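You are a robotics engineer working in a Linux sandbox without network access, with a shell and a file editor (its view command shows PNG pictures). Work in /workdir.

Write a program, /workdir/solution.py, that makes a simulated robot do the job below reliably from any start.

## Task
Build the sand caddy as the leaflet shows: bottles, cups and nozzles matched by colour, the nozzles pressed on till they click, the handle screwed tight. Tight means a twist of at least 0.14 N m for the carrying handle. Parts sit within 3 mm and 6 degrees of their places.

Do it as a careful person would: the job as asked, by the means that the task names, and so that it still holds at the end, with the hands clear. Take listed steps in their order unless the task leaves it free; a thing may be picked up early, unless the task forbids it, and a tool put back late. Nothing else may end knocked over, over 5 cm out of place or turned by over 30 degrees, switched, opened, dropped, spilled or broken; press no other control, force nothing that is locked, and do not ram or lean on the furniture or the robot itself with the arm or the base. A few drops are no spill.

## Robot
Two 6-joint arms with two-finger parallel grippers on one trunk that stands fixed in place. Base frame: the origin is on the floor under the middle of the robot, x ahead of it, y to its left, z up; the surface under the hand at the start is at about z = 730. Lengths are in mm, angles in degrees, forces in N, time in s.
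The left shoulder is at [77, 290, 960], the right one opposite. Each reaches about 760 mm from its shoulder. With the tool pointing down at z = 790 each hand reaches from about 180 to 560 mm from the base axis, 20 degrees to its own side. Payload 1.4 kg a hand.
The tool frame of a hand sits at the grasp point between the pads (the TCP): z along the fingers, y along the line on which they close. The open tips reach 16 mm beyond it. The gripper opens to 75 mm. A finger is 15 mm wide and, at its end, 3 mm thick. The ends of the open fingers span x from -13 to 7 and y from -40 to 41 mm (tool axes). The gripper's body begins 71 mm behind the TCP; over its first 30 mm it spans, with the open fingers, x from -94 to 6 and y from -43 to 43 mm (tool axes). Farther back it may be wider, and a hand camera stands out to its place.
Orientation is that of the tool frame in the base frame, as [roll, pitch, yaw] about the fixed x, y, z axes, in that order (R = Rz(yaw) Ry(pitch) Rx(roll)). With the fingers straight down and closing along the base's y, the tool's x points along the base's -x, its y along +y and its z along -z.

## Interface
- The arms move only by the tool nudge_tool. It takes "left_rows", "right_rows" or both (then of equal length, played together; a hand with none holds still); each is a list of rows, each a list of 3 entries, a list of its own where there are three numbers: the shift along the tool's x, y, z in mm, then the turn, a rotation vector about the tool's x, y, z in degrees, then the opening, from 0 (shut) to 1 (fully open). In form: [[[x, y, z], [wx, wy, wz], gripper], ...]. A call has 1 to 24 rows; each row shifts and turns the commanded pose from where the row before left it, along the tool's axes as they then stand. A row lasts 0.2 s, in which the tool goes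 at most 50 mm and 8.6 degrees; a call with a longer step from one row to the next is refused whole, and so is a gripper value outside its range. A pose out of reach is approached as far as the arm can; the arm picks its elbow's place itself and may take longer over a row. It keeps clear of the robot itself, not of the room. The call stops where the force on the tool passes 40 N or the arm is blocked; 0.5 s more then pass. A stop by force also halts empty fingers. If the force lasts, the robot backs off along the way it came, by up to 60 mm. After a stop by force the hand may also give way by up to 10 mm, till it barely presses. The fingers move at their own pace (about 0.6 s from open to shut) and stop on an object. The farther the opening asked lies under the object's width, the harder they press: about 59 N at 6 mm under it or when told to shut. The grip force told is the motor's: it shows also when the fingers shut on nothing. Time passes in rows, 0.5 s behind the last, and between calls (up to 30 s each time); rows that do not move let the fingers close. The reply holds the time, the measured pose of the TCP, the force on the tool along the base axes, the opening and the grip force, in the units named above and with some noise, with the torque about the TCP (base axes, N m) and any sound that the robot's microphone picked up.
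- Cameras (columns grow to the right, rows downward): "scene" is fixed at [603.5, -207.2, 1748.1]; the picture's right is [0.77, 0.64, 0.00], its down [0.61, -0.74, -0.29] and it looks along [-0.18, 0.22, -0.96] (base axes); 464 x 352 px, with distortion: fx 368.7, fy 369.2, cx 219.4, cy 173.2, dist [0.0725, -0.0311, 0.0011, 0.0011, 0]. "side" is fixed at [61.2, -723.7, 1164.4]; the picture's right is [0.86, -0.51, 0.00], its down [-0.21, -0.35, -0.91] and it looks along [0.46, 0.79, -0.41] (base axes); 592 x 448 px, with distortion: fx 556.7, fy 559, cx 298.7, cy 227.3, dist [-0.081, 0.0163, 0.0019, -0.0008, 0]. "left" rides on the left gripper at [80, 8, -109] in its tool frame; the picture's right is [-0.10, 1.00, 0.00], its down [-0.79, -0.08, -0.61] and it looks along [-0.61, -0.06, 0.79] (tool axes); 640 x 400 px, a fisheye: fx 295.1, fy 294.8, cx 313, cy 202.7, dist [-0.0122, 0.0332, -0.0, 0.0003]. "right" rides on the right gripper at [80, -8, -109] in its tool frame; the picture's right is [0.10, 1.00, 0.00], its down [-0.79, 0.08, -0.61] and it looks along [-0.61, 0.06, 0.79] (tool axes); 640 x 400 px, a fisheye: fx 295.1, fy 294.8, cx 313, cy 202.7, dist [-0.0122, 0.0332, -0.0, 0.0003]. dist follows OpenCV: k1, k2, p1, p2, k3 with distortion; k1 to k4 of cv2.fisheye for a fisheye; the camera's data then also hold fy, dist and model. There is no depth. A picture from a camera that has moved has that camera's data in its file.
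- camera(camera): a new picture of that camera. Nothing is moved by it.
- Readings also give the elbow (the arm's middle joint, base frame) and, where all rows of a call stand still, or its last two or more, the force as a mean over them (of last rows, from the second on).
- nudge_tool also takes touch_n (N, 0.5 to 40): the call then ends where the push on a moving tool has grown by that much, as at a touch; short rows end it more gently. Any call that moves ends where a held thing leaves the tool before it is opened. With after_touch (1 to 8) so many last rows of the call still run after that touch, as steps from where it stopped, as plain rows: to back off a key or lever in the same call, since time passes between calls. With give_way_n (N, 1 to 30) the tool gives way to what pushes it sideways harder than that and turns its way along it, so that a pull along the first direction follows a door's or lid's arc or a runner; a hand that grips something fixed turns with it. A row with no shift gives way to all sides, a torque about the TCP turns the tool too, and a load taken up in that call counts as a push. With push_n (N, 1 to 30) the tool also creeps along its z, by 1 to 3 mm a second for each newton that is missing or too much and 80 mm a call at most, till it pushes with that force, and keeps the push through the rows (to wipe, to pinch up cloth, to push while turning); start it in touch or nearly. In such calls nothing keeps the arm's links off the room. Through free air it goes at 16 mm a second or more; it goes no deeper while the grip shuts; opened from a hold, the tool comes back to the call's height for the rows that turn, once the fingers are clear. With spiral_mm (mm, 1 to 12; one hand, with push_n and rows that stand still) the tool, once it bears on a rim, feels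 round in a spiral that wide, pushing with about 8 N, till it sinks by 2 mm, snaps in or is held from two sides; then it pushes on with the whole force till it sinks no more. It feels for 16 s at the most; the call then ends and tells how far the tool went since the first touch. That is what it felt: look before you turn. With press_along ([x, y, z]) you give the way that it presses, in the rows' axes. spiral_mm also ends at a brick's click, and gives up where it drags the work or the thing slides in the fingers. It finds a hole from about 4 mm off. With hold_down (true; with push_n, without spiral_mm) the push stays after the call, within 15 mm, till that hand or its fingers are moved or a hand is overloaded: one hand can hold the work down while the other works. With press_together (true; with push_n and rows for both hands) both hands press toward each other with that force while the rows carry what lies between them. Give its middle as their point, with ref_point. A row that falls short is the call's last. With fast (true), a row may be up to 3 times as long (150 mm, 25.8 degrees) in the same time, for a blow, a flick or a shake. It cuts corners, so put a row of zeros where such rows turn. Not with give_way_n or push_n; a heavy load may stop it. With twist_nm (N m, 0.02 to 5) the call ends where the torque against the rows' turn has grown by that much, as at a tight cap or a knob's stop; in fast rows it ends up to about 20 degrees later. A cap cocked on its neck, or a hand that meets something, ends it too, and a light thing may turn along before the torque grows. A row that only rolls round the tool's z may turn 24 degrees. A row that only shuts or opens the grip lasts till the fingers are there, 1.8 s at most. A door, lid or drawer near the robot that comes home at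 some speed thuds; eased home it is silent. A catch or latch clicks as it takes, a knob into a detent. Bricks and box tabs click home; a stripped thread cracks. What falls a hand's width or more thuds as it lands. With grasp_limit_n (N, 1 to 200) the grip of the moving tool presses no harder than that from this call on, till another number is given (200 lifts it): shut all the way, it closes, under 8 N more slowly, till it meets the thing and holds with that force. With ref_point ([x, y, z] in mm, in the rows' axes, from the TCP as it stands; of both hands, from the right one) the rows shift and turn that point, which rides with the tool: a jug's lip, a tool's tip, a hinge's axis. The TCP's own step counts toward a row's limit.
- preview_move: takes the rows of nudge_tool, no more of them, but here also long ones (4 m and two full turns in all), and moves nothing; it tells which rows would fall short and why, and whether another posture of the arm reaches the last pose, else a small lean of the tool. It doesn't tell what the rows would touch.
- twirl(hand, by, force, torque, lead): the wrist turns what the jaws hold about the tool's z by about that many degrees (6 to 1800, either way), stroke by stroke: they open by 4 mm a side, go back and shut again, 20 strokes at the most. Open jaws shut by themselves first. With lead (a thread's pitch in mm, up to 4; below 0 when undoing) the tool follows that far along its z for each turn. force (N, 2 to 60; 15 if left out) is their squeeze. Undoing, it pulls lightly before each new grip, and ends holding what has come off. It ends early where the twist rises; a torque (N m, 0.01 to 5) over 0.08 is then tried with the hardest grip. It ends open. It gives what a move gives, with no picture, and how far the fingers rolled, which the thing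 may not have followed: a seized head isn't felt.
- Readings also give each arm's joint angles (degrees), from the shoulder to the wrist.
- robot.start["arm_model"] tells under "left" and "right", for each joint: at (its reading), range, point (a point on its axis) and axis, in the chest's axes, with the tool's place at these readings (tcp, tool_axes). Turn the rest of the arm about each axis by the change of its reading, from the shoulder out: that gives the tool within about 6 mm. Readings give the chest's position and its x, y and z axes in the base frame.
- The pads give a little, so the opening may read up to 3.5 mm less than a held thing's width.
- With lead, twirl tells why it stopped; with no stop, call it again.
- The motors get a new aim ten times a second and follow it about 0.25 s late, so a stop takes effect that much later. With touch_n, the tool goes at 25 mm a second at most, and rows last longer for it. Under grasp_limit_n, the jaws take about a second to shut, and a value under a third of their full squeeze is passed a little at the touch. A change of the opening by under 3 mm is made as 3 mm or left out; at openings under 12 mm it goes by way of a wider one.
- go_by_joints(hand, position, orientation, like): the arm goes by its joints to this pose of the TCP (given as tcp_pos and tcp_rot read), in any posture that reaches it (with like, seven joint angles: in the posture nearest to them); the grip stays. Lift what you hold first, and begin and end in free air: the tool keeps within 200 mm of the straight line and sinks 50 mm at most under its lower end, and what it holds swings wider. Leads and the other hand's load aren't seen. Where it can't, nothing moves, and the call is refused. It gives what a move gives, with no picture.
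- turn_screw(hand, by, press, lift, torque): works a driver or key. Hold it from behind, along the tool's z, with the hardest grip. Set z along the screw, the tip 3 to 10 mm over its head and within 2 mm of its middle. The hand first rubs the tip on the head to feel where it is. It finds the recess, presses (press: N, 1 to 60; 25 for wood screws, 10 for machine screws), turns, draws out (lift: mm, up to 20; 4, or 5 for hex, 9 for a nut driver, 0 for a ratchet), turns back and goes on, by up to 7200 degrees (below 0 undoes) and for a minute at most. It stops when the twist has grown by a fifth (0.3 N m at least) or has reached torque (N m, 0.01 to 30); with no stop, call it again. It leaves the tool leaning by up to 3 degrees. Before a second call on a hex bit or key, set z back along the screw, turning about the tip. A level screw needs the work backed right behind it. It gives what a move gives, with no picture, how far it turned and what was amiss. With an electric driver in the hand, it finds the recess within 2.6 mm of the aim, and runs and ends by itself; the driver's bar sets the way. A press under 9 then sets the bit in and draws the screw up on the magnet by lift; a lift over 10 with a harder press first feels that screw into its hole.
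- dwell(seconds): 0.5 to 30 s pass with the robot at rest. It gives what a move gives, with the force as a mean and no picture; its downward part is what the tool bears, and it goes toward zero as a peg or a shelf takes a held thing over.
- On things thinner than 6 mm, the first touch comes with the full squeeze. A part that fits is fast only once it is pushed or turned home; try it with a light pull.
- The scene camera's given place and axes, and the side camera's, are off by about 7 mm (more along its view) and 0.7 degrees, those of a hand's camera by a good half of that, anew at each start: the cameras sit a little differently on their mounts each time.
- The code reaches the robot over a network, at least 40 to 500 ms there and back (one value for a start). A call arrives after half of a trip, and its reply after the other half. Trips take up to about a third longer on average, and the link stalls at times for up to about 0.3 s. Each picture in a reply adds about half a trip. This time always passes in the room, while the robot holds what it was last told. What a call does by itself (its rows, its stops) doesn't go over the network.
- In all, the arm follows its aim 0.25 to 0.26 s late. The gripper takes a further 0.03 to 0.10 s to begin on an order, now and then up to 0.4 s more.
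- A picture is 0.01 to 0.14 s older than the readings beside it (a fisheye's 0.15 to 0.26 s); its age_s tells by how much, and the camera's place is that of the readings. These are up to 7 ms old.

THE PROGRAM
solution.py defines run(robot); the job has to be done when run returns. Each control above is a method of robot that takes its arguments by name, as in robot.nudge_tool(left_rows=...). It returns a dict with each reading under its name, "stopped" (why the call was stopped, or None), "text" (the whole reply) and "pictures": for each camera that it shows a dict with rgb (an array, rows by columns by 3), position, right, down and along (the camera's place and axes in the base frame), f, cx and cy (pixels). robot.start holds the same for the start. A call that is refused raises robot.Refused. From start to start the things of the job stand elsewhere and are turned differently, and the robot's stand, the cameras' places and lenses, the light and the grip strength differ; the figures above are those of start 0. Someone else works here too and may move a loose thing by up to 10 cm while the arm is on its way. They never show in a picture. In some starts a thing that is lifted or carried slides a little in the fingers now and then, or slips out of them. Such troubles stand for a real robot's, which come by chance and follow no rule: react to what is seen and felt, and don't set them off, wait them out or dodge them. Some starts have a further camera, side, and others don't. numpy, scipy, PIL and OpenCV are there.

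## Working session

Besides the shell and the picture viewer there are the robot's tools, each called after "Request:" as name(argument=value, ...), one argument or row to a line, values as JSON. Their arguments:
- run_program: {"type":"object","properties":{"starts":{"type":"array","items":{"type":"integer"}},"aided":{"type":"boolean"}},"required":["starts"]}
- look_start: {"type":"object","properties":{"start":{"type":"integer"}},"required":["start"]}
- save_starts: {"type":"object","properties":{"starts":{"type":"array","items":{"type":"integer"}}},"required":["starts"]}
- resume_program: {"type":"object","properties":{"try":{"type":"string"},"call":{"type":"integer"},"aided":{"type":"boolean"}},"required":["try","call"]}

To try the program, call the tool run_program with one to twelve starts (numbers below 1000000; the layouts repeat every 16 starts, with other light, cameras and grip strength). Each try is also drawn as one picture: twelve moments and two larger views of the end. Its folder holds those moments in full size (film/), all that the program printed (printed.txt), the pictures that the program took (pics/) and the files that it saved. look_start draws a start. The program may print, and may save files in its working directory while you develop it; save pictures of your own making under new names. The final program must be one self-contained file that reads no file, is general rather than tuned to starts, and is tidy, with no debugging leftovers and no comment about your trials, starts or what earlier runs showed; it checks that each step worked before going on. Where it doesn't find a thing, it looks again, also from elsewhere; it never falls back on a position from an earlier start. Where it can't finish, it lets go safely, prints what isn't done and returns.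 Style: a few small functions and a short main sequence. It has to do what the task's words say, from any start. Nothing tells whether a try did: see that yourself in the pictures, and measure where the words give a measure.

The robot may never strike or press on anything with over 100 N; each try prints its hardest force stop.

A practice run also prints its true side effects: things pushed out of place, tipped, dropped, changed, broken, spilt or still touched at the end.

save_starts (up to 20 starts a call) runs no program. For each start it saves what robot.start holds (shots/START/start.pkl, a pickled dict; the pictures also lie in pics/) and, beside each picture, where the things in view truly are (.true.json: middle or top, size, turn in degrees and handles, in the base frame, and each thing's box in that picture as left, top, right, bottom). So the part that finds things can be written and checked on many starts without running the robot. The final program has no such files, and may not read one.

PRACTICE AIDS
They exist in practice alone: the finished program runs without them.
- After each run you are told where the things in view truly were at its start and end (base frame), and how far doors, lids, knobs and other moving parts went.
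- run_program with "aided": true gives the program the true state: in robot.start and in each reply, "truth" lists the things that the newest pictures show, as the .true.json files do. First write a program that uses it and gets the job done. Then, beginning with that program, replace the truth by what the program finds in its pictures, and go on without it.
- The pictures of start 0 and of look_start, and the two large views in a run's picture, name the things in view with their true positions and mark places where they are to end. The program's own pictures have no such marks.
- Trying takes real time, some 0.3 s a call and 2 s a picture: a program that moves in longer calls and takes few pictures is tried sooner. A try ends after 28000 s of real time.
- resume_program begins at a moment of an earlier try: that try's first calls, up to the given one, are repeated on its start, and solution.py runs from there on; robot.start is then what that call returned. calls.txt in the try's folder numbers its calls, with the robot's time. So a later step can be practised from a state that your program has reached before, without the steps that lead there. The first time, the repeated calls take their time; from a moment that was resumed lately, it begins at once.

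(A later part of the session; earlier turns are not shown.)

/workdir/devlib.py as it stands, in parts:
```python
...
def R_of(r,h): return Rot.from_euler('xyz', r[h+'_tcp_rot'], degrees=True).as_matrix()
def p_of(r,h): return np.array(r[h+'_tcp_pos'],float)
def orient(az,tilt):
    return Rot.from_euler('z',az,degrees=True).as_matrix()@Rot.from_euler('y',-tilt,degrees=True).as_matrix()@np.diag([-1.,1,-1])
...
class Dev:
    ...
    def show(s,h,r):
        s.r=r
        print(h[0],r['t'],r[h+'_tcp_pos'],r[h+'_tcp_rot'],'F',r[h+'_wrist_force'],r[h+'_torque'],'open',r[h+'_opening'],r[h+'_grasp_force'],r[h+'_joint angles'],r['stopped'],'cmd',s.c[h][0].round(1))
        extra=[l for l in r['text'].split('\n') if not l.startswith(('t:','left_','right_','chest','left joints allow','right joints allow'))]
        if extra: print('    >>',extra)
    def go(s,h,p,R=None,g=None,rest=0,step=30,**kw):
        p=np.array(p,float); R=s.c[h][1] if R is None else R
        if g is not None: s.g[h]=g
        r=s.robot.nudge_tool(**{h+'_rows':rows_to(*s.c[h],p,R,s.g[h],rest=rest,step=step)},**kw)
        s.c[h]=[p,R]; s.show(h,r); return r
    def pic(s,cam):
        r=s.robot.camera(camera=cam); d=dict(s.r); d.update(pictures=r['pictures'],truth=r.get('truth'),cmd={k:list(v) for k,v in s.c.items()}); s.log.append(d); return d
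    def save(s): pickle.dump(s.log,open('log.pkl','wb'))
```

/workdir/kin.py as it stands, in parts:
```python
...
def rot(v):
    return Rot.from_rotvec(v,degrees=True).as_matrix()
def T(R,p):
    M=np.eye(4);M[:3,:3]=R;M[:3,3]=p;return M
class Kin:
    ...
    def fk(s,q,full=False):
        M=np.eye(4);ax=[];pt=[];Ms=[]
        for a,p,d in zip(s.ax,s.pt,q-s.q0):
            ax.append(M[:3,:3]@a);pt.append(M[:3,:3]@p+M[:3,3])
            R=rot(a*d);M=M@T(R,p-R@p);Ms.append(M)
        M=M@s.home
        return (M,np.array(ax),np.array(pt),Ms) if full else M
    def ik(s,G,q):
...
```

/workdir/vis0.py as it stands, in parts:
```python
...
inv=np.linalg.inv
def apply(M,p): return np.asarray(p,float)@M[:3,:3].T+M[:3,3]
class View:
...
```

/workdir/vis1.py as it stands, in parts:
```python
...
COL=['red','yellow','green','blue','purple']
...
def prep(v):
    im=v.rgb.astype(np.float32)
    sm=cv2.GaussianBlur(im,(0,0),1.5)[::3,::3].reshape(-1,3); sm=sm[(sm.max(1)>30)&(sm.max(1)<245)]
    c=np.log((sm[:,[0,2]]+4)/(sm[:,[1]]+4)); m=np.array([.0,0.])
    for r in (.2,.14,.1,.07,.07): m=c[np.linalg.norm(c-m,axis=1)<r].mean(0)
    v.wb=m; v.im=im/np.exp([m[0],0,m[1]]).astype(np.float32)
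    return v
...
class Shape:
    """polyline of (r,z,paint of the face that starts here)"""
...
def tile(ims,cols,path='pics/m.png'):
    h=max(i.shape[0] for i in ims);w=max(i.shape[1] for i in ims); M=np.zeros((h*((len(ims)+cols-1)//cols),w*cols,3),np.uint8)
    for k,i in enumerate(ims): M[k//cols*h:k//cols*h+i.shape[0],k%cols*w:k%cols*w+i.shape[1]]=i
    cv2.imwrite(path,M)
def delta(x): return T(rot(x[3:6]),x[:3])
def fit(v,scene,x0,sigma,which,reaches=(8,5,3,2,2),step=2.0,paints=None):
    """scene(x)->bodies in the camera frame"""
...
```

View /workdir/pics/m.png

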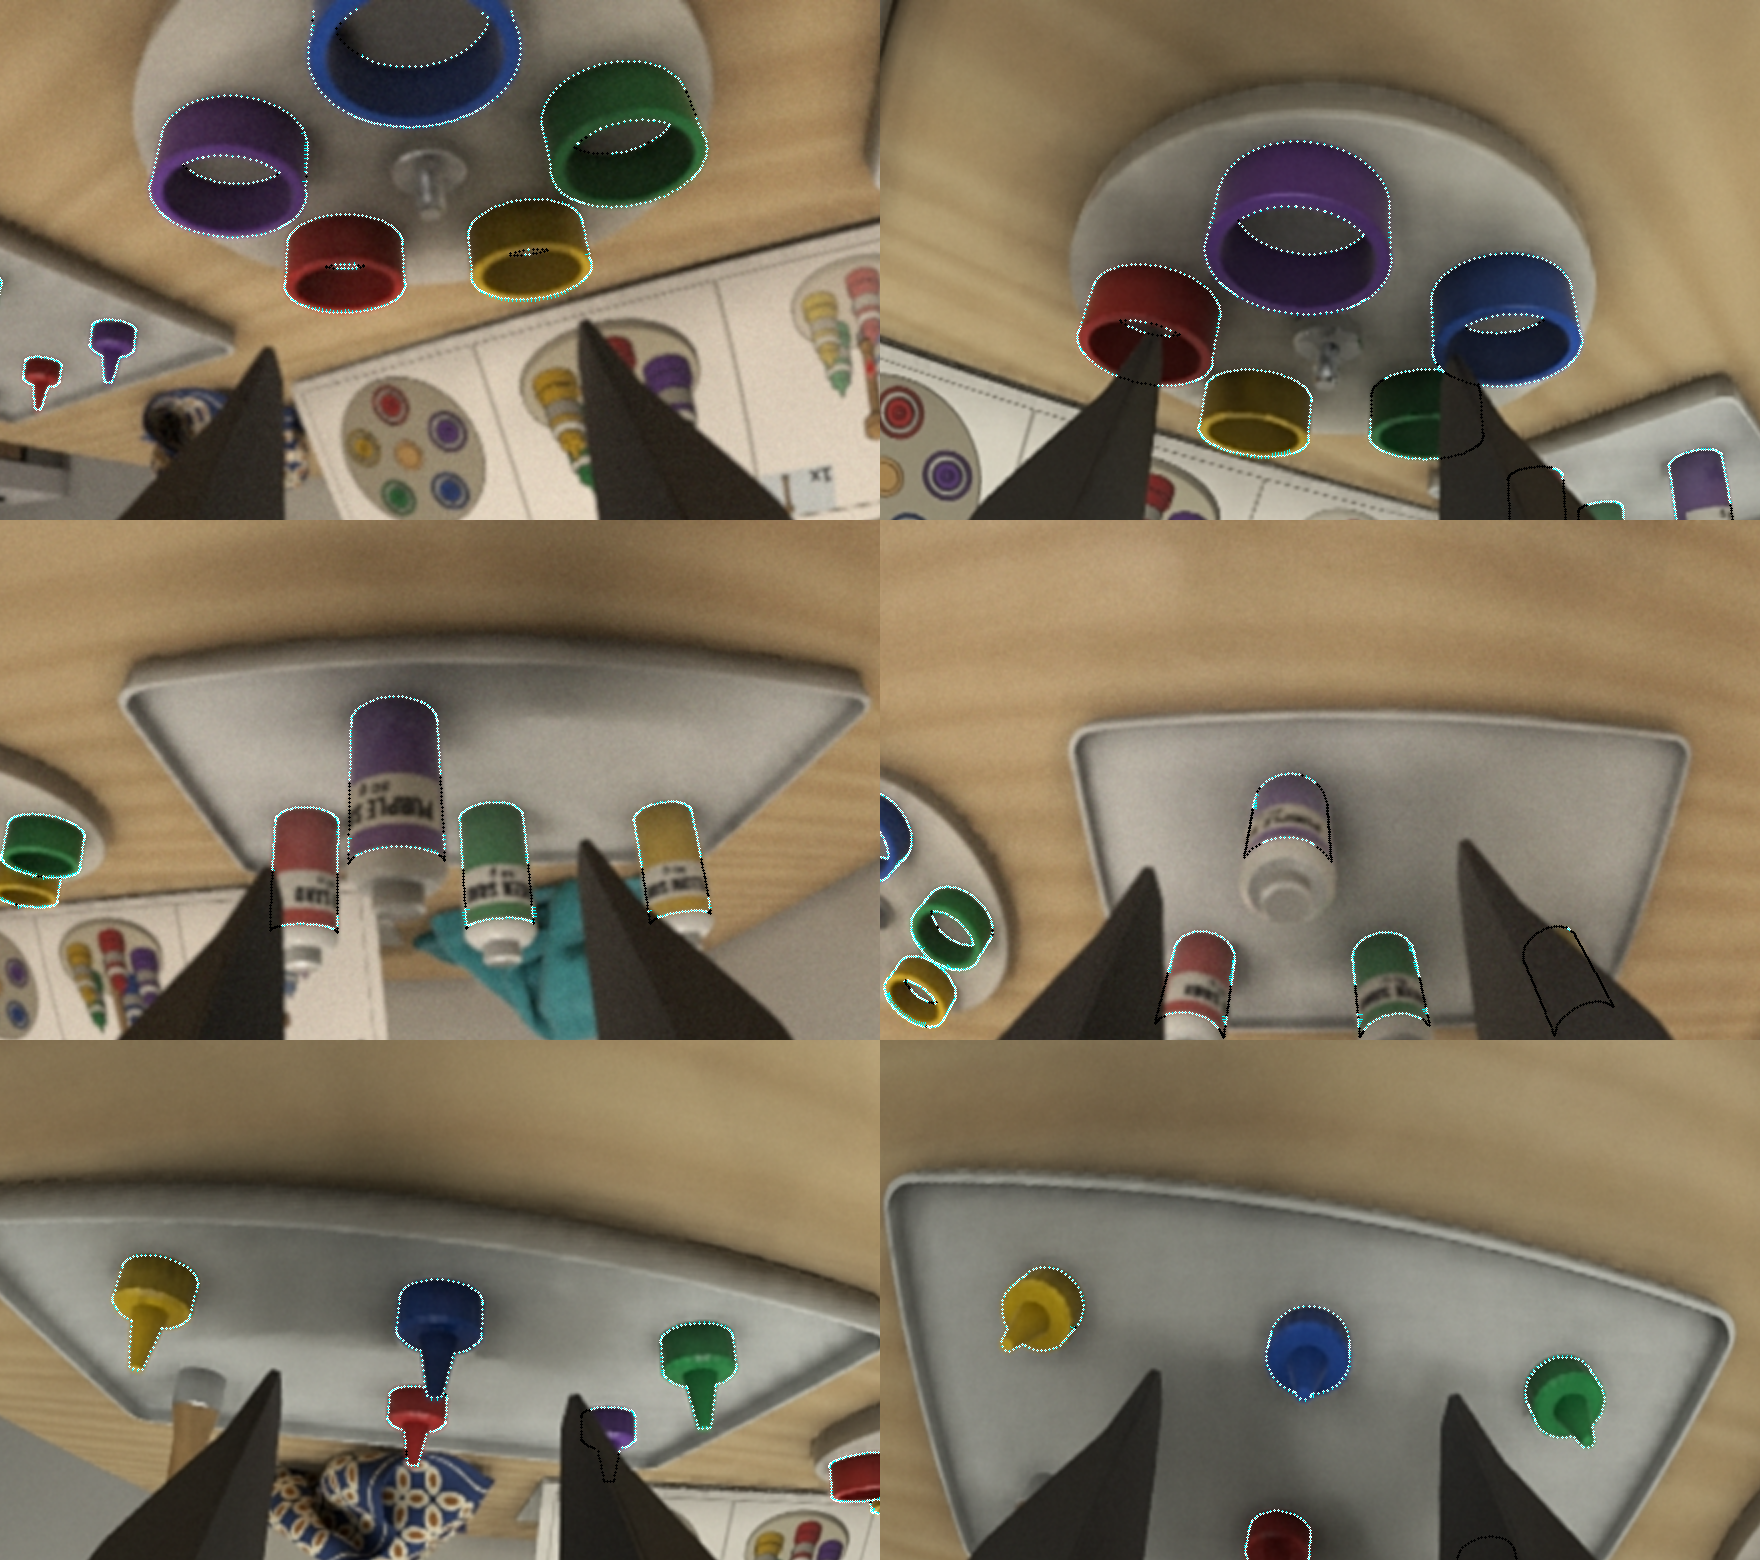

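```bash
cd /workdir; cat > solution.py <<'E'
import sys; sys.path.insert(0,'/workdir')
from devlib import *
from kin import *
def run(robot):
    d=Dev(robot); rng=np.random.default_rng(1)
    tr={t['name']:np.array(t['centre']) for t in robot.start['truth']}
    C=tr['caddy foot']
    for h,sg,tray in (('left',1,'bottle tray'),('right',-1,'nozzle tray')):
        k=Kin(robot.start,h); n=0; q=k.q0
        o='right' if h=='left' else 'left'
        d.go(o,[300,-sg*380,980],orient(0,0))
        while n<22:
            c=C if n<14 else tr[tray]+[0,-sg*40,0]
            az0=np.degrees(np.arctan2(c[1]-sg*300,c[0]-60))
            az=az0+rng.uniform(-35,35); tilt=rng.uniform(5,40)
            Rr=orient(az,tilt); z=rng.uniform(800,900) if n<14 else rng.uniform(900,930) if h=='right' else rng.uniform(860,900)
            if n==13 or n==14: z=930
            back=(z-750)*np.tan(np.radians(tilt+20))*.6
            p=np.r_[c[:2]-back*np.array([np.cos(np.radians(az)),np.sin(np.radians(az))])+rng.uniform(-20,20,2),z]
            q2=k.ik(T(Rr,p),q)
            if q2 is None or q2[2]<45: continue
            q=q2; n+=1
            if n%4==0:
                r=robot.go_by_joints(hand=h,position=p.tolist(),orientation=Rot.from_matrix(Rr).as_euler('xyz',degrees=True).tolist()); d.c[h]=[p,Rr]; print('GBJ'); d.show(h,r)
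                d.go(h,p,Rr,rest=1)
            else: d.go(h,p,Rr,g=[1,.5,.33,0][n%4] ,rest=3)
            d.pic(h)
            if n in(3,9,17):
                for dv in ([0,0,6],[0,0,-6],[0,6,0],[0,-6,0]):
                    d.go(h,d.c[h][0]+dv,rest=2); d.pic(h)
        d.go(h,[300,sg*380,980],orient(0,0),g=1)
    d.save()
E
```

```text
(no output)
```

Request:
run_program(
  starts=[8,12],
  aided=true,
)

```text
start 8: the program ran to its end; ended at 148 s after 150 calls; force stops 0; side effects: none; picture: runs/004_start8/film.png
truly, at the start (base frame, mm): caddy foot middle [464.0, 32.0, 747.0], turned 7.0 degrees; red sand bottle middle [484.0, 225.0, 772.0], turned -144.0 degrees; yellow sand bottle middle [499.0, 413.0, 772.0], turned -69.0 degrees; green sand bottle middle [494.0, 319.0, 772.0], turned -94.0 degrees; blue sand bottle middle [431.0, 394.0, 772.0], turned -137.0 degrees; purple sand bottle middle [404.0, 280.0, 772.0], turned -69.0 degrees; red nozzle middle [487.0, -248.0, 749.0], turned -89.0 degrees; yellow nozzle middle [403.0, -337.0, 749.0], turned -89.0 degrees; green nozzle middle [400.0, -167.0, 749.0], turned -89.0 degrees; blue nozzle middle [403.0, -251.0, 749.0], turned -89.0 degrees; purple nozzle middle [483.0, -163.0, 749.0], turned -89.0 degrees; carrying handle middle [490.0, -343.0, 812.0], turned -89.0 degrees; nozzle tray middle [447.0, -254.0, 738.0], turned -89.0 degrees; bottle tray middle [452.0, 322.0, 737.0], turned -94.0 degrees; caddy leaflet middle [696.0, 30.0, 863.0], turned -91.0 degrees
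truly, at the end (base frame, mm): caddy foot middle [464.0, 32.0, 747.0], turned 7.0 degrees; red sand bottle middle [484.0, 225.0, 772.0], turned -144.0 degrees; yellow sand bottle middle [499.0, 413.0, 772.0], turned -69.0 degrees; green sand bottle middle [494.0, 319.0, 772.0], turned -94.0 degrees; blue sand bottle middle [431.0, 394.0, 772.0], turned -137.0 degrees; purple sand bottle middle [404.0, 280.0, 772.0], turned -69.0 degrees; red nozzle middle [487.0, -248.0, 749.0], turned -89.0 degrees; yellow nozzle middle [403.0, -337.0, 749.0], turned -89.0 degrees; green nozzle middle [400.0, -167.0, 749.0], turned -89.0 degrees; blue nozzle middle [403.0, -251.0, 749.0], turned -89.0 degrees; purple nozzle middle [483.0, -163.0, 749.0], turned -89.0 degrees; carrying handle middle [490.0, -343.0, 812.0], turned -89.0 degrees; bottle tray middle [452.0, 322.0, 737.0], turned -94.0 degrees; nozzle tray middle [447.0, -254.0, 738.0], turned -89.0 degrees; batik mat middle [681.0, -292.0, 754.0], its own corners [[761.0, -251.0, 731.0], [679.0, -390.0, 733.0], [738.0, -340.0, 754.0], [622.0, -224.0, 731.0]], 22% lying open
, -171.1] F [-2.5, -0.9, -0.9] [0.03, -0.04, 0.01] open 0.0 40.4 [11.9, 1.1, 0.0, 118.2, 42.5, 90.5, 2.9] None cmd [ 355.9 -236.9  914.3]
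r 125.5 [354.6, -236.8, 914.5] [179.5, 18.2, -171.1] F [-1.9, -0.7, -1.5] [0.0, 0.02, 0.05] open 0.0 40.1 [11.9, 1.0, 0.0, 118.2, 42.5, 90.5, 2.8] None cmd [ 355.9 -236.9  914.3]
r 127.4 [371.7, -227.4, 923.3] [-179.8, 18.8, -163.9] F [-1.3, -0.5, -0.8] [-0.01, -0.01, -0.02] open 38.2 0.1 [13.1, 4.1, 0.0, 113.1, 44.0, 89.3, -2.8] None cmd [ 371.6 -223.7  923.7]
r 128.8 [370.2, -226.9, 927.4] [-179.8, 18.3, -163.8] F [-1.4, 0.4, 0.0] [-0.02, -0.02, -0.05] open 38.2 0.1 [13.2, 4.1, 0.0, 112.1, 45.6, 89.3, -2.8] None cmd [ 371.6 -223.7  929.7]
r 130.2 [372.4, -226.4, 927.3] [-179.8, 18.8, -163.8] F [0.0, -0.5, 0.6] [-0.02, 0.0, -0.01] open 38.2 0.1 [13.3, 4.1, 0.0, 112.1, 45.0, 89.3, -2.8] None cmd [ 371.6 -223.7  923.7]
r 131.6 [371.1, -220.2, 925.2] [-179.9, 18.5, -163.1] F [0.6, 0.0, -0.5] [-0.01, 0.01, 0.03] open 38.2 0.1 [14.4, 4.5, 0.0, 112.1, 44.9, 89.3, -2.3] None cmd [ 371.6 -217.7  923.7]
r 133.0 [371.5, -222.7, 925.1] [-179.8, 18.5, -163.2] F [-0.1, 0.9, 0.0] [-0.03, 0.02, -0.03] open 38.2 0.1 [13.9, 4.5, 0.0, 112.1, 44.9, 89.3, -2.7] None cmd [ 371.6 -223.7  923.7]
r 135.0 [371.8, -271.4, 908.0] [179.9, 25.4, -151.6] F [1.5, 1.6, 0.4] [0.02, 0.05, 0.0] open 24.8 0.0 [2.7, -0.9, 0.0, 122.8, 35.0, 79.2, -23.5] None cmd [ 371.7 -271.5  908.6]
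r 137.8 [300.1, -166.8, 914.5] [-180.0, 38.0, 163.0] F [0.5, -2.1, -1.6] [0.02, 0.0, 0.01] open 0.0 41.4 [41.1, -12.2, 0.0, 133.8, 36.0, 121.5, 51.7] None cmd [ 301.3 -164.3  916.2]
GBJ
r 139.2 [410.2, -227.1, 907.4] [-179.7, 6.7, -159.8] F [-3.6, -0.7, -0.9] [-0.02, 0.0, -0.05] open 0.0 40.6 [12.4, 23.7, 0.0, 91.6, 58.0, 89.4, -7.7] None cmd [ 410.9 -227.1  905.6]
r 140.3 [410.5, -227.6, 907.4] [-179.7, 6.7, -159.9] F [-1.9, -0.6, 0.0] [0.0, -0.01, -0.05] open 0.0 40.7 [12.3, 23.7, 0.0, 91.6, 58.0, 89.4, -7.7] None cmd [ 410.9 -227.1  905.6]
r 143.1 [299.7, -199.0, 904.1] [-179.9, 37.9, 168.9] F [0.7, 0.5, 0.7] [-0.05, 0.05, 0.03] open 38.2 0.1 [33.4, -19.1, 0.0, 141.9, 28.3, 115.5, 37.8] None cmd [ 300.  -198.6  904.6]
r 145.8 [370.1, -256.3, 904.2] [-179.4, 15.0, -152.3] F [-1.5, 0.0, -0.8] [0.0, -0.04, -0.03] open 24.8 0.1 [8.3, 7.1, 0.0, 113.7, 44.8, 85.6, -18.8] None cmd [ 372.3 -256.8  904. ]
r 147.8 [298.8, -377.2, 977.0] [179.6, -0.3, -179.3] F [-2.2, 1.0, -1.3] [0.03, -0.01, 0.02] open 74.9 0.0 [-15.3, 4.8, 0.0, 100.3, 75.2, 89.7, -16.0] None cmd [ 300. -380.  980.]

start 12: the program ran to its end; ended at 147 s after 150 calls; force stops 0; side effects: none; picture: runs/004_start12/film.png
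truly, at the start (base frame, mm): caddy foot middle [465.0, 28.0, 747.0], turned -9.0 degrees; red sand bottle middle [503.0, 234.0, 772.0], turned -141.0 degrees; yellow sand bottle middle [507.0, 422.0, 772.0], turned -66.0 degrees; green sand bottle middle [507.0, 328.0, 772.0], turned -91.0 degrees; blue sand bottle middle [418.0, 366.0, 772.0], turned -143.0 degrees; purple sand bottle middle [420.0, 283.0, 772.0], turned -66.0 degrees; red nozzle middle [495.0, -277.0, 749.0], turned -92.0 degrees; yellow nozzle middle [406.0, -361.0, 749.0], turned -92.0 degrees; green nozzle middle [413.0, -191.0, 749.0], turned -92.0 degrees; blue nozzle middle [411.0, -275.0, 749.0], turned -92.0 degrees; purple nozzle middle [496.0, -192.0, 749.0], turned -92.0 degrees; carrying handle middle [492.0, -372.0, 812.0], turned -92.0 degrees; nozzle tray middle [455.0, -281.0, 738.0], turned -92.0 degrees; bottle tray middle [465.0, 329.0, 737.0], turned -91.0 degrees; caddy leaflet middle [680.0, 50.0, 863.0], turned -89.0 degrees; batik mat middle [681.0, -292.0, 754.0], its own corners [[761.0, -251.0, 731.0], [679.0, -390.0, 733.0], [738.0, -340.0, 754.0], [622.0, -224.0, 731.0]], 22% lying open
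truly, at the end (base frame, mm): caddy foot middle [465.0, 28.0, 747.0], turned -9.0 degrees; red sand bottle middle [503.0, 234.0, 772.0], turned -141.0 degrees; yellow sand bottle middle [507.0, 422.0, 772.0], turned -66.0 degrees; green sand bottle middle [507.0, 328.0, 772.0], turned -91.0 degrees; blue sand bottle middle [418.0, 366.0, 772.0], turned -143.0 degrees; purple sand bottle middle [420.0, 283.0, 772.0], turned -66.0 degrees; red nozzle middle [495.0, -277.0, 749.0], turned -92.0 degrees; yellow nozzle middle [406.0, -361.0, 749.0], turned -92.0 degrees; green nozzle middle [413.0, -191.0, 749.0], turned -92.0 degrees; blue nozzle middle [411.0, -275.0, 749.0], turned -92.0 degrees; purple nozzle middle [496.0, -192.0, 749.0], turned -92.0 degrees; carrying handle middle [492.0, -372.0, 812.0], turned -92.0 degrees; bottle tray middle [465.0, 329.0, 737.0], turned -91.0 degrees; nozzle tray middle [455.0, -281.0, 738.0], turned -92.0 degrees; batik mat middle [681.0, -292.0, 754.0], its own corners [[761.0, -251.0, 731.0], [679.0, -390.0, 733.0], [738.0, -340.0, 754.0], [622.0, -224.0, 731.0]], 22% lying open
8.4, -175.0] F [-1.5, 0.7, -0.3] [0.03, -0.04, 0.02] open 0.0 43.3 [7.7, 1.7, 0.0, 117.7, 42.2, 90.4, 2.6] None cmd [ 363.3 -258.5  914.3]
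r 124.4 [362.3, -258.4, 914.1] [179.5, 18.4, -175.0] F [-1.2, -1.0, -0.8] [0.02, -0.01, 0.01] open 0.0 43.2 [7.7, 1.7, 0.0, 117.7, 42.2, 90.4, 2.5] None cmd [ 363.3 -258.5  914.3]
r 126.2 [377.9, -247.1, 924.9] [-179.7, 19.0, -167.8] F [-0.6, -0.2, -0.3] [0.02, -0.04, -0.01] open 38.0 0.1 [9.5, 4.3, 0.0, 112.5, 44.2, 89.5, -2.5] None cmd [ 378.1 -245.   923.7]
r 127.6 [377.1, -247.2, 928.6] [-179.7, 18.6, -167.8] F [-0.9, -0.9, -1.2] [-0.04, 0.0, -0.02] open 38.0 0.0 [9.5, 4.3, 0.0, 111.6, 45.5, 89.5, -2.6] None cmd [ 378.1 -245.   929.7]
r 128.9 [378.6, -247.1, 927.7] [-179.7, 18.8, -167.8] F [-0.6, -0.9, 0.1] [0.0, -0.01, -0.03] open 38.0 0.1 [9.5, 4.5, 0.0, 111.6, 45.1, 89.5, -2.6] None cmd [ 378.1 -245.   923.7]
r 130.3 [377.8, -241.5, 926.5] [-179.7, 18.7, -167.0] F [-1.3, -1.6, -0.7] [0.01, 0.03, 0.04] open 38.0 0.1 [10.5, 4.7, 0.0, 111.6, 45.0, 89.5, -2.3] None cmd [ 378.1 -239.   923.7]
r 131.7 [377.9, -243.7, 926.4] [-179.7, 18.6, -167.1] F [-0.6, 0.0, 0.5] [0.0, 0.0, -0.03] open 38.0 0.1 [10.1, 4.7, 0.0, 111.6, 45.0, 89.4, -2.6] None cmd [ 378.1 -245.   923.7]
r 133.7 [377.6, -291.0, 907.7] [180.0, 25.2, -155.5] F [1.2, 0.5, 0.5] [0.0, 0.08, -0.01] open 25.0 0.0 [-0.8, 0.2, 0.0, 121.9, 34.9, 79.5, -23.1] None cmd [ 376.6 -292.3  908.6]
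r 136.5 [311.0, -181.3, 913.2] [179.6, 38.3, 158.9] F [-0.8, -0.9, -0.1] [0.03, 0.0, 0.08] open 0.0 42.8 [37.4, -11.6, 0.0, 133.8, 35.1, 121.7, 51.8] None cmd [ 313.1 -180.4  916.2]
GBJ
r 138.0 [416.8, -251.1, 907.6] [-179.4, 6.6, -163.9] F [-1.8, -0.1, -1.1] [-0.02, -0.04, -0.01] open 0.0 43.5 [8.6, 24.2, 0.0, 90.9, 58.3, 89.8, -7.4] None cmd [ 417.9 -251.1  905.6]
r 139.0 [416.7, -251.6, 907.5] [-179.3, 6.6, -164.0] F [-2.1, -0.4, 0.0] [-0.01, 0.0, -0.03] open 0.0 43.1 [8.6, 24.2, 0.0, 90.9, 58.3, 89.9, -7.4] None cmd [ 417.9 -251.1  905.6]
r 141.8 [311.1, -215.8, 904.3] [-179.6, 37.5, 165.2] F [1.1, -0.5, 0.3] [0.02, 0.06, 0.05] open 38.0 0.1 [28.6, -17.7, 0.0, 140.8, 28.0, 115.1, 37.0] None cmd [ 310.5 -215.3  904.6]
r 144.7 [377.8, -278.9, 904.0] [-179.6, 15.0, -156.3] F [-1.5, -0.1, -1.1] [0.0, -0.02, -0.04] open 25.0 0.1 [4.0, 8.3, 0.0, 112.4, 45.0, 85.4, -19.1] None cmd [ 378.3 -279.7  904. ]
r 146.5 [300.5, -376.0, 974.4] [179.3, -0.7, -179.4] F [-1.2, 0.6, -0.7] [-0.02, -0.05, 0.03] open 75.0 0.0 [-15.1, 5.6, 0.0, 100.0, 75.2, 89.5, -15.7] None cmd [ 300. -380.  980.]
```

```bash
cd /workdir; cat > geo.py <<'E'
from vis1 import *
def cup(c): return Shape([(21.05,14,c),(21.05,31.4,c),(17.75,31.41,c),(17.75,14,c)])
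def bottle(c): return Shape([(0,.01,c),(15.2,0,c),(16.2,1,c),(16.2,59.3,'white'),(17,62,'white'),(15,65,'white'),(10,67,'white'),(10,76,'white'),(8,77,'white'),(0,77.01,'')])
def nozzle(c): return Shape([(12.15,0,c),(12.15,10.8,c),(10.4,12.5,c),(5.5,12.51,c),(2.15,29.5,c),(0,29.51,'')])
def true_scene(tr):
    t=tr['caddy foot']; C=T(rot([0,0,t['yaw']-90]),[*t['centre'][:2],730]); b=[]
    for k,c in enumerate(COL):
        a=np.radians(72*k); b.append((cup(c),C@T(np.eye(3),[56*np.cos(a),56*np.sin(a),0])))
    for c in COL:
        t=tr[c+' sand bottle']; b.append((bottle(c),T(np.eye(3),[*t['centre'][:2],t['foot_top_z'][0]])))
    for c in COL:
        t=tr[c+' nozzle']; b.append((nozzle(c),T(np.eye(3),[*t['centre'][:2],734])))
    return b
E
cat > t6.py <<'E'
import pickle,numpy as np,time,sys
from geo import *; from devlib import *
np.set_printoptions(precision=2,suppress=True,linewidth=200)
for run in sys.argv[1:]:
  log=pickle.load(open(f'runs/{run}/log.pkl','rb')); S=true_scene({t['name']:t for t in log[0]['truth']}); out=[]; last={}
  for i,r in enumerate(log[1:],1):
    h=list(r['pictures'])[0]; v=prep(View(r['pictures'][h])); X=T(R_of(r,h),p_of(r,h)); cam=inv(X)@v.pose
    W=inv(X@last.get(h,np.eye(4))@cam)
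    best=None
    for trial in range(1 if h in last else 12):
        W1=delta(np.r_[0,0,0,np.random.randn(3)*2*(trial>0)])@W
        x,f=fit(v,lambda x:[(s,delta(x)@W1@M) for s,M in S],np.zeros(6),[10]*6,range(15),(20,15,12,8,5,3,2,2),step=2.5)
        if best is None or f['inl']>best[1]['inl']: best=(delta(x)@W1,f)
    W,f=best; E=inv(X)@inv(W)@inv(cam)
    if f['inl']>.5: last[h]=E; out.append(dict(i=i,h=h,q=np.array(r[h+'_joint angles'])[[0,1,3,4,5,6]],X=X,cam=cam,true=inv(W),cov=f['cov'],cmd=r['cmd'][h],open=r[h+'_opening']))
    else: print('bad',i,h,f['inl'])
  pickle.dump((log[0]['arm_model'],out),open(f'cal_{run}.pkl','wb'))
E
(python3 t6.py 004_start8 & python3 t6.py 004_start12; wait)
cat > t7.py <<'E'
import pickle,numpy as np,sys
from kin import *; from vis1 import delta,inv
from scipy.optimize import least_squares
np.set_printoptions(precision=2,suppress=True,linewidth=200)
def lever(k,q):
    M,ax,pt,Ms=k.fk(q,True); g=np.array([0,0,-1.])
    com=[(pt[1]+pt[2])/2,(pt[2]+pt[3])/2,(pt[3]+pt[5])/2,pt[5]+(M[:3,2]*30)]; m=[1.2,1.0,.7,.9]; first=[1,2,3,5]
    return np.array([sum(mm*np.cross(c-pt[j],g)@ax[j] for c,mm,f in zip(com,m,first) if j<=f) for j in range(6)])*9.8/1000
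for run in sys.argv[1:]:
  am,data=pickle.load(open(f'cal_{run}.pkl','rb'))
  for h in('left','right'):
    k=Kin({'arm_model':am},h); D=[d for d in data if d['h']==h]
    for d in D:
        q=k.ik(d['X'],d['q']); d['q']=d['q'] if q is None else q; d['tau']=lever(k,d['q']); qc=k.ik(T(d['cmd'][1],d['cmd'][0]),d['q']); d['lag']=qc-d['q']
    def res(x,mode):
        out=[]
        for d in D:
            dq=x[:6]+(x[12:18]*d['tau'] if mode>0 else 0)+(x[18:24]*d['lag'] if mode>1 else 0)
            P=delta(x[24:30]*(mode>2))@k.fk(d['q']+dq)@delta(x[6:12])
            Pt=d['true']@inv(d['cam']); E=inv(P)@Pt
            out.append(np.r_[E[:3,3],Rot.from_matrix(E[:3,:3]).as_rotvec(degrees=True)*3])
        return np.array(out)
    for mode in(0,1,2,3):
        s=least_squares(lambda x:np.r_[res(x,mode).ravel(),x*.05],np.zeros(30),loss='soft_l1'); r=res(s.x,mode); r[:,3:]/=3
        print(run,h,mode,'rms',r.std(0),'dq',s.x[:6],'cam',s.x[6:12],'flex',s.x[12:18] if mode else '','lag',s.x[18:24] if mode>1 else '',s.x[24:30] if mode>2 else '')
E
python3 t7.py 004_start8 004_start12
```

```text
004_start8 left 0 rms [1.6  2.88 1.94 0.21 0.2  0.13] dq [-1.67  1.93 -1.47  3.46 -2.08 -1.24] cam [-5.95  0.9  -3.33  0.02 -0.86  0.55] flex  lag  
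004_start8 left 1 rms [1.36 2.73 1.34 0.24 0.37 0.12] dq [-1.72  2.29 -2.42  3.18 -2.19 -1.29] cam [-3.05  0.97 -1.19 -0.06 -0.59  0.54] flex [ 0.   -0.05  0.07  1.11 -1.83 -0.  ] lag  
004_start8 left 2 rms [1.12 2.53 1.18 0.29 0.34 0.1 ] dq [-1.7   2.5  -2.43  3.35 -2.16 -1.31] cam [-3.75  0.98 -1.99 -0.08 -0.89  0.53] flex [-0.   -0.05  0.05  1.13 -3.26 -0.01] lag [-0.5  -0.13  0.1   0.28 -0.59 -0.08] 
004_start8 left 3 rms [0.2  0.46 0.26 0.06 0.08 0.07] dq [-4.72  0.48 -0.08  3.27 -2.11 -0.59] cam [-0.06  0.64 -3.54  0.15 -0.55  0.09] flex [0.   0.03 0.04 0.06 0.01 0.  ] lag [-0.49 -0.08 -0.01  0.   -0.17 -0.16] [ 4.7  12.11 -4.94  0.36 -0.74 -4.07]
004_start8 right 0 rms [2.07 1.59 0.9  0.3  0.24 0.19] dq [-1.92  0.58 -0.77  2.67 -2.09 -1.16] cam [ 2.2  -1.86 -4.53  0.59 -0.19  0.24] flex  lag  
004_start8 right 1 rms [1.93 1.61 0.74 0.31 0.25 0.18] dq [-1.88  0.52 -5.88  2.61 -2.08 -1.25] cam [ 3.5  -2.09 -3.72  0.58 -0.02  0.37] flex [ 0.    0.01  0.88  0.4  -1.35 -0.01] lag  
004_start8 right 2 rms [1.53 1.39 1.   0.3  0.24 0.15] dq [-1.84  0.73 -1.76  1.69 -2.05 -1.17] cam [ 4.57 -1.94 -6.22  0.52  0.3   0.34] flex [-0.    0.01  0.19  0.54 -0.35 -0.  ] lag [-0.22 -0.06  0.24  0.42  0.51 -0.24] 
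004_start8 right 3 rms [0.34 0.39 0.24 0.07 0.09 0.12] dq [-5.71  0.43  0.14  2.14 -2.29 -0.88] cam [ 6.74 -2.74 -7.55  0.63 -0.58  1.22] flex [-0.    0.05  0.09  0.3   1.14  0.  ] lag [-0.61 -0.06 -0.03 -0.02 -0.14 -0.17] [ 4.31 -7.94 -1.36 -0.08 -1.09  5.03]
004_start12 left 0 rms [1.17 1.54 0.92 0.22 0.12 0.12] dq [-0.47  0.98 -0.64  1.56  0.25  0.7 ] cam [-3.95 -0.35  2.45 -0.14 -0.65 -0.44] flex  lag  
004_start12 left 1 rms [1.   1.48 0.75 0.22 0.19 0.12] dq [-0.44  0.73 -1.27  1.41  0.32  0.69] cam [-2.49 -0.25  4.44 -0.08 -0.45 -0.49] flex [-0.    0.01  0.07  0.82 -1.03  0.01] lag  
004_start12 left 2 rms [0.82 1.14 0.53 0.22 0.2  0.1 ] dq [-0.47  1.14 -1.72  1.61  0.18  0.57] cam [-2.74 -0.02  3.22 -0.2  -0.76 -0.55] flex [-0.   -0.    0.11  0.76 -1.17 -0.  ] lag [-0.8  -0.09  0.    0.06 -0.6  -0.13] 
004_start12 left 3 rms [0.23 0.35 0.25 0.06 0.11 0.05] dq [-2.82  0.83 -0.31  1.34  0.1   0.88] cam [-1.82  0.04  2.47 -0.01 -0.34 -0.91] flex [ 0.   -0.    0.07  0.03  0.5  -0.  ] lag [-0.65 -0.06 -0.01 -0.02 -0.3  -0.17] [ 3.33  9.4  -3.81  0.31 -0.8  -2.87]
004_start12 right 0 rms [0.89 1.47 0.83 0.14 0.22 0.13] dq [-0.21  0.49  0.01  0.51  0.36 -0.55] cam [-3.11  1.89 -3.94  0.66 -0.11 -2.  ] flex  lag  
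004_start12 right 1 rms [0.95 1.51 0.69 0.13 0.19 0.13] dq [-0.19 -0.08 -1.56  0.66  0.39 -0.54] cam [-2.41  1.87 -1.54  0.63 -0.02 -2.  ] flex [ 0.    0.04  0.24  0.58 -0.07 -0.  ] lag  
004_start12 right 2 rms [0.82 1.21 0.54 0.16 0.22 0.1 ] dq [-0.14  0.29 -1.73  0.37  0.37 -0.57] cam [-1.39  1.81 -3.24  0.63  0.15 -1.94] flex [ 0.    0.02  0.27  0.29  0.66 -0.  ] lag [-0.49 -0.1  -0.01  0.02  0.13 -0.24] 
004_start12 right 3 rms [0.21 0.34 0.22 0.04 0.05 0.07] dq [-2.35  0.33  0.08  0.95  0.43 -0.99] cam [-0.28  0.35 -3.82  0.25 -0.15 -1.27] flex [ 0.    0.03 -0.04  0.24  0.38 -0.  ] lag [-0.55 -0.05 -0.03 -0.02 -0.15 -0.14] [ 1.33 -1.6  -3.61 -0.16 -0.66  2.35]
```

```bash
cd /workdir; cat > t8.py <<'E'
import pickle,numpy as np
from geo import *; from devlib import *
np.set_printoptions(precision=1,suppress=True,linewidth=200)
for s in range(0,16,2):
    d=pickle.load(open(f'shots/{s}/start.pkl','rb'))
    for h in('left','right'):
        v=View(d['pictures'][h]); c=inv(T(R_of(d,h),p_of(d,h)))@v.pose
        print(s,h,c[:3,3],Rot.from_matrix(c[:3,:3]).as_euler('xyz',degrees=True),v.f,v.c,v.k*100,d[h+'_opening'])
log=pickle.load(open('runs/004_start8/log.pkl','rb'))
ims=[]
for i in (1,2,3,8):
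    r=log[i]; v=View(r['pictures']['left']); g=(255*(v.rgb[...,::-1]/255.)**.5).astype(np.uint8)
    im=cv2.resize(g,None,fx=2,fy=2,interpolation=cv2.INTER_CUBIC)
    W=inv(v.pose)@T(R_of(r,'left'),p_of(r,'left')); o=r['left_opening']/2
    for sg in(-1,1):
        for p in ([0,o,0],[0,o,16],[7,o,0],[-13,o,0],[7,o,-71],[-94,o,-71]):
            u=v.px(apply(W,np.array(p)*[1,sg,1])); cv2.circle(im,tuple(((u+.5)*2).astype(int).tolist()),2,(0,0,255),-1)
    ims.append(im[280:,200:1100]); print(r['left_opening'])
tile(ims,2)
E
python3 t8.py
```

```text
0 left [  80.4    7.9 -109. ] [-37.9   0.1  95.6] [295.1 294.8] [313.  202.7] [-1.2  3.3 -0.   0. ] 74.9
0 right [  79.7   -7.7 -109.2] [-37.9   0.   84.4] [295.1 294.8] [313.  202.7] [-1.2  3.3 -0.   0. ] 74.9
2 left [  79.8    7.7 -108.9] [-37.7   0.1  95.6] [295.1 294.8] [313.  202.7] [-1.2  3.3 -0.   0. ] 74.9
2 right [  80.7   -8.  -109.1] [-37.7   0.   84.5] [295.1 294.8] [313.  202.7] [-1.2  3.3 -0.   0. ] 74.9
4 left [  80.4    8.1 -109.1] [-37.7   0.1  95.6] [295.1 294.8] [313.  202.7] [-1.2  3.3 -0.   0. ] 75.0
4 right [  79.7   -7.8 -109.2] [-37.7   0.1  84.4] [295.1 294.8] [313.  202.7] [-1.2  3.3 -0.   0. ] 75.0
6 left [  79.9    7.8 -109.1] [-37.8   0.   95.6] [295.1 294.8] [313.  202.7] [-1.2  3.3 -0.   0. ] 75.0
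6 right [  80.4   -8.  -109.3] [-37.7   0.   84.4] [295.1 294.8] [313.  202.7] [-1.2  3.3 -0.   0. ] 75.0
8 left [  80.1    7.9 -108.5] [-37.7   0.   95.6] [295.1 294.8] [313.  202.7] [-1.2  3.3 -0.   0. ] 74.9
8 right [  79.6   -8.2 -108.7] [-37.8  -0.1  84.4] [295.1 294.8] [313.  202.7] [-1.2  3.3 -0.   0. ] 74.9
10 left [  80.2    8.  -109.1] [-37.7  -0.   95.6] [295.1 294.8] [313.  202.7] [-1.2  3.3 -0.   0. ] 75.0
10 right [  79.9   -8.3 -109.3] [-37.7  -0.   84.4] [295.1 294.8] [313.  202.7] [-1.2  3.3 -0.   0. ] 75.0
12 left [  80.3    8.1 -108.7] [-37.8  -0.   95.6] [295.1 294.8] [313.  202.7] [-1.2  3.3 -0.   0. ] 75.0
12 right [  79.8   -8.2 -109.4] [-37.8  -0.1  84.5] [295.1 294.8] [313.  202.7] [-1.2  3.3 -0.   0. ] 75.0
14 left [  80.2    7.6 -109. ] [-37.7  -0.   95.5] [295.1 294.8] [313.  202.7] [-1.2  3.3 -0.   0. ] 75.0
14 right [  80.4   -7.3 -109.5] [-37.7   0.   84.5] [295.1 294.8] [313.  202.7] [-1.2  3.3 -0.   0. ] 75.0
38.2
24.8
0.0
0.0
```

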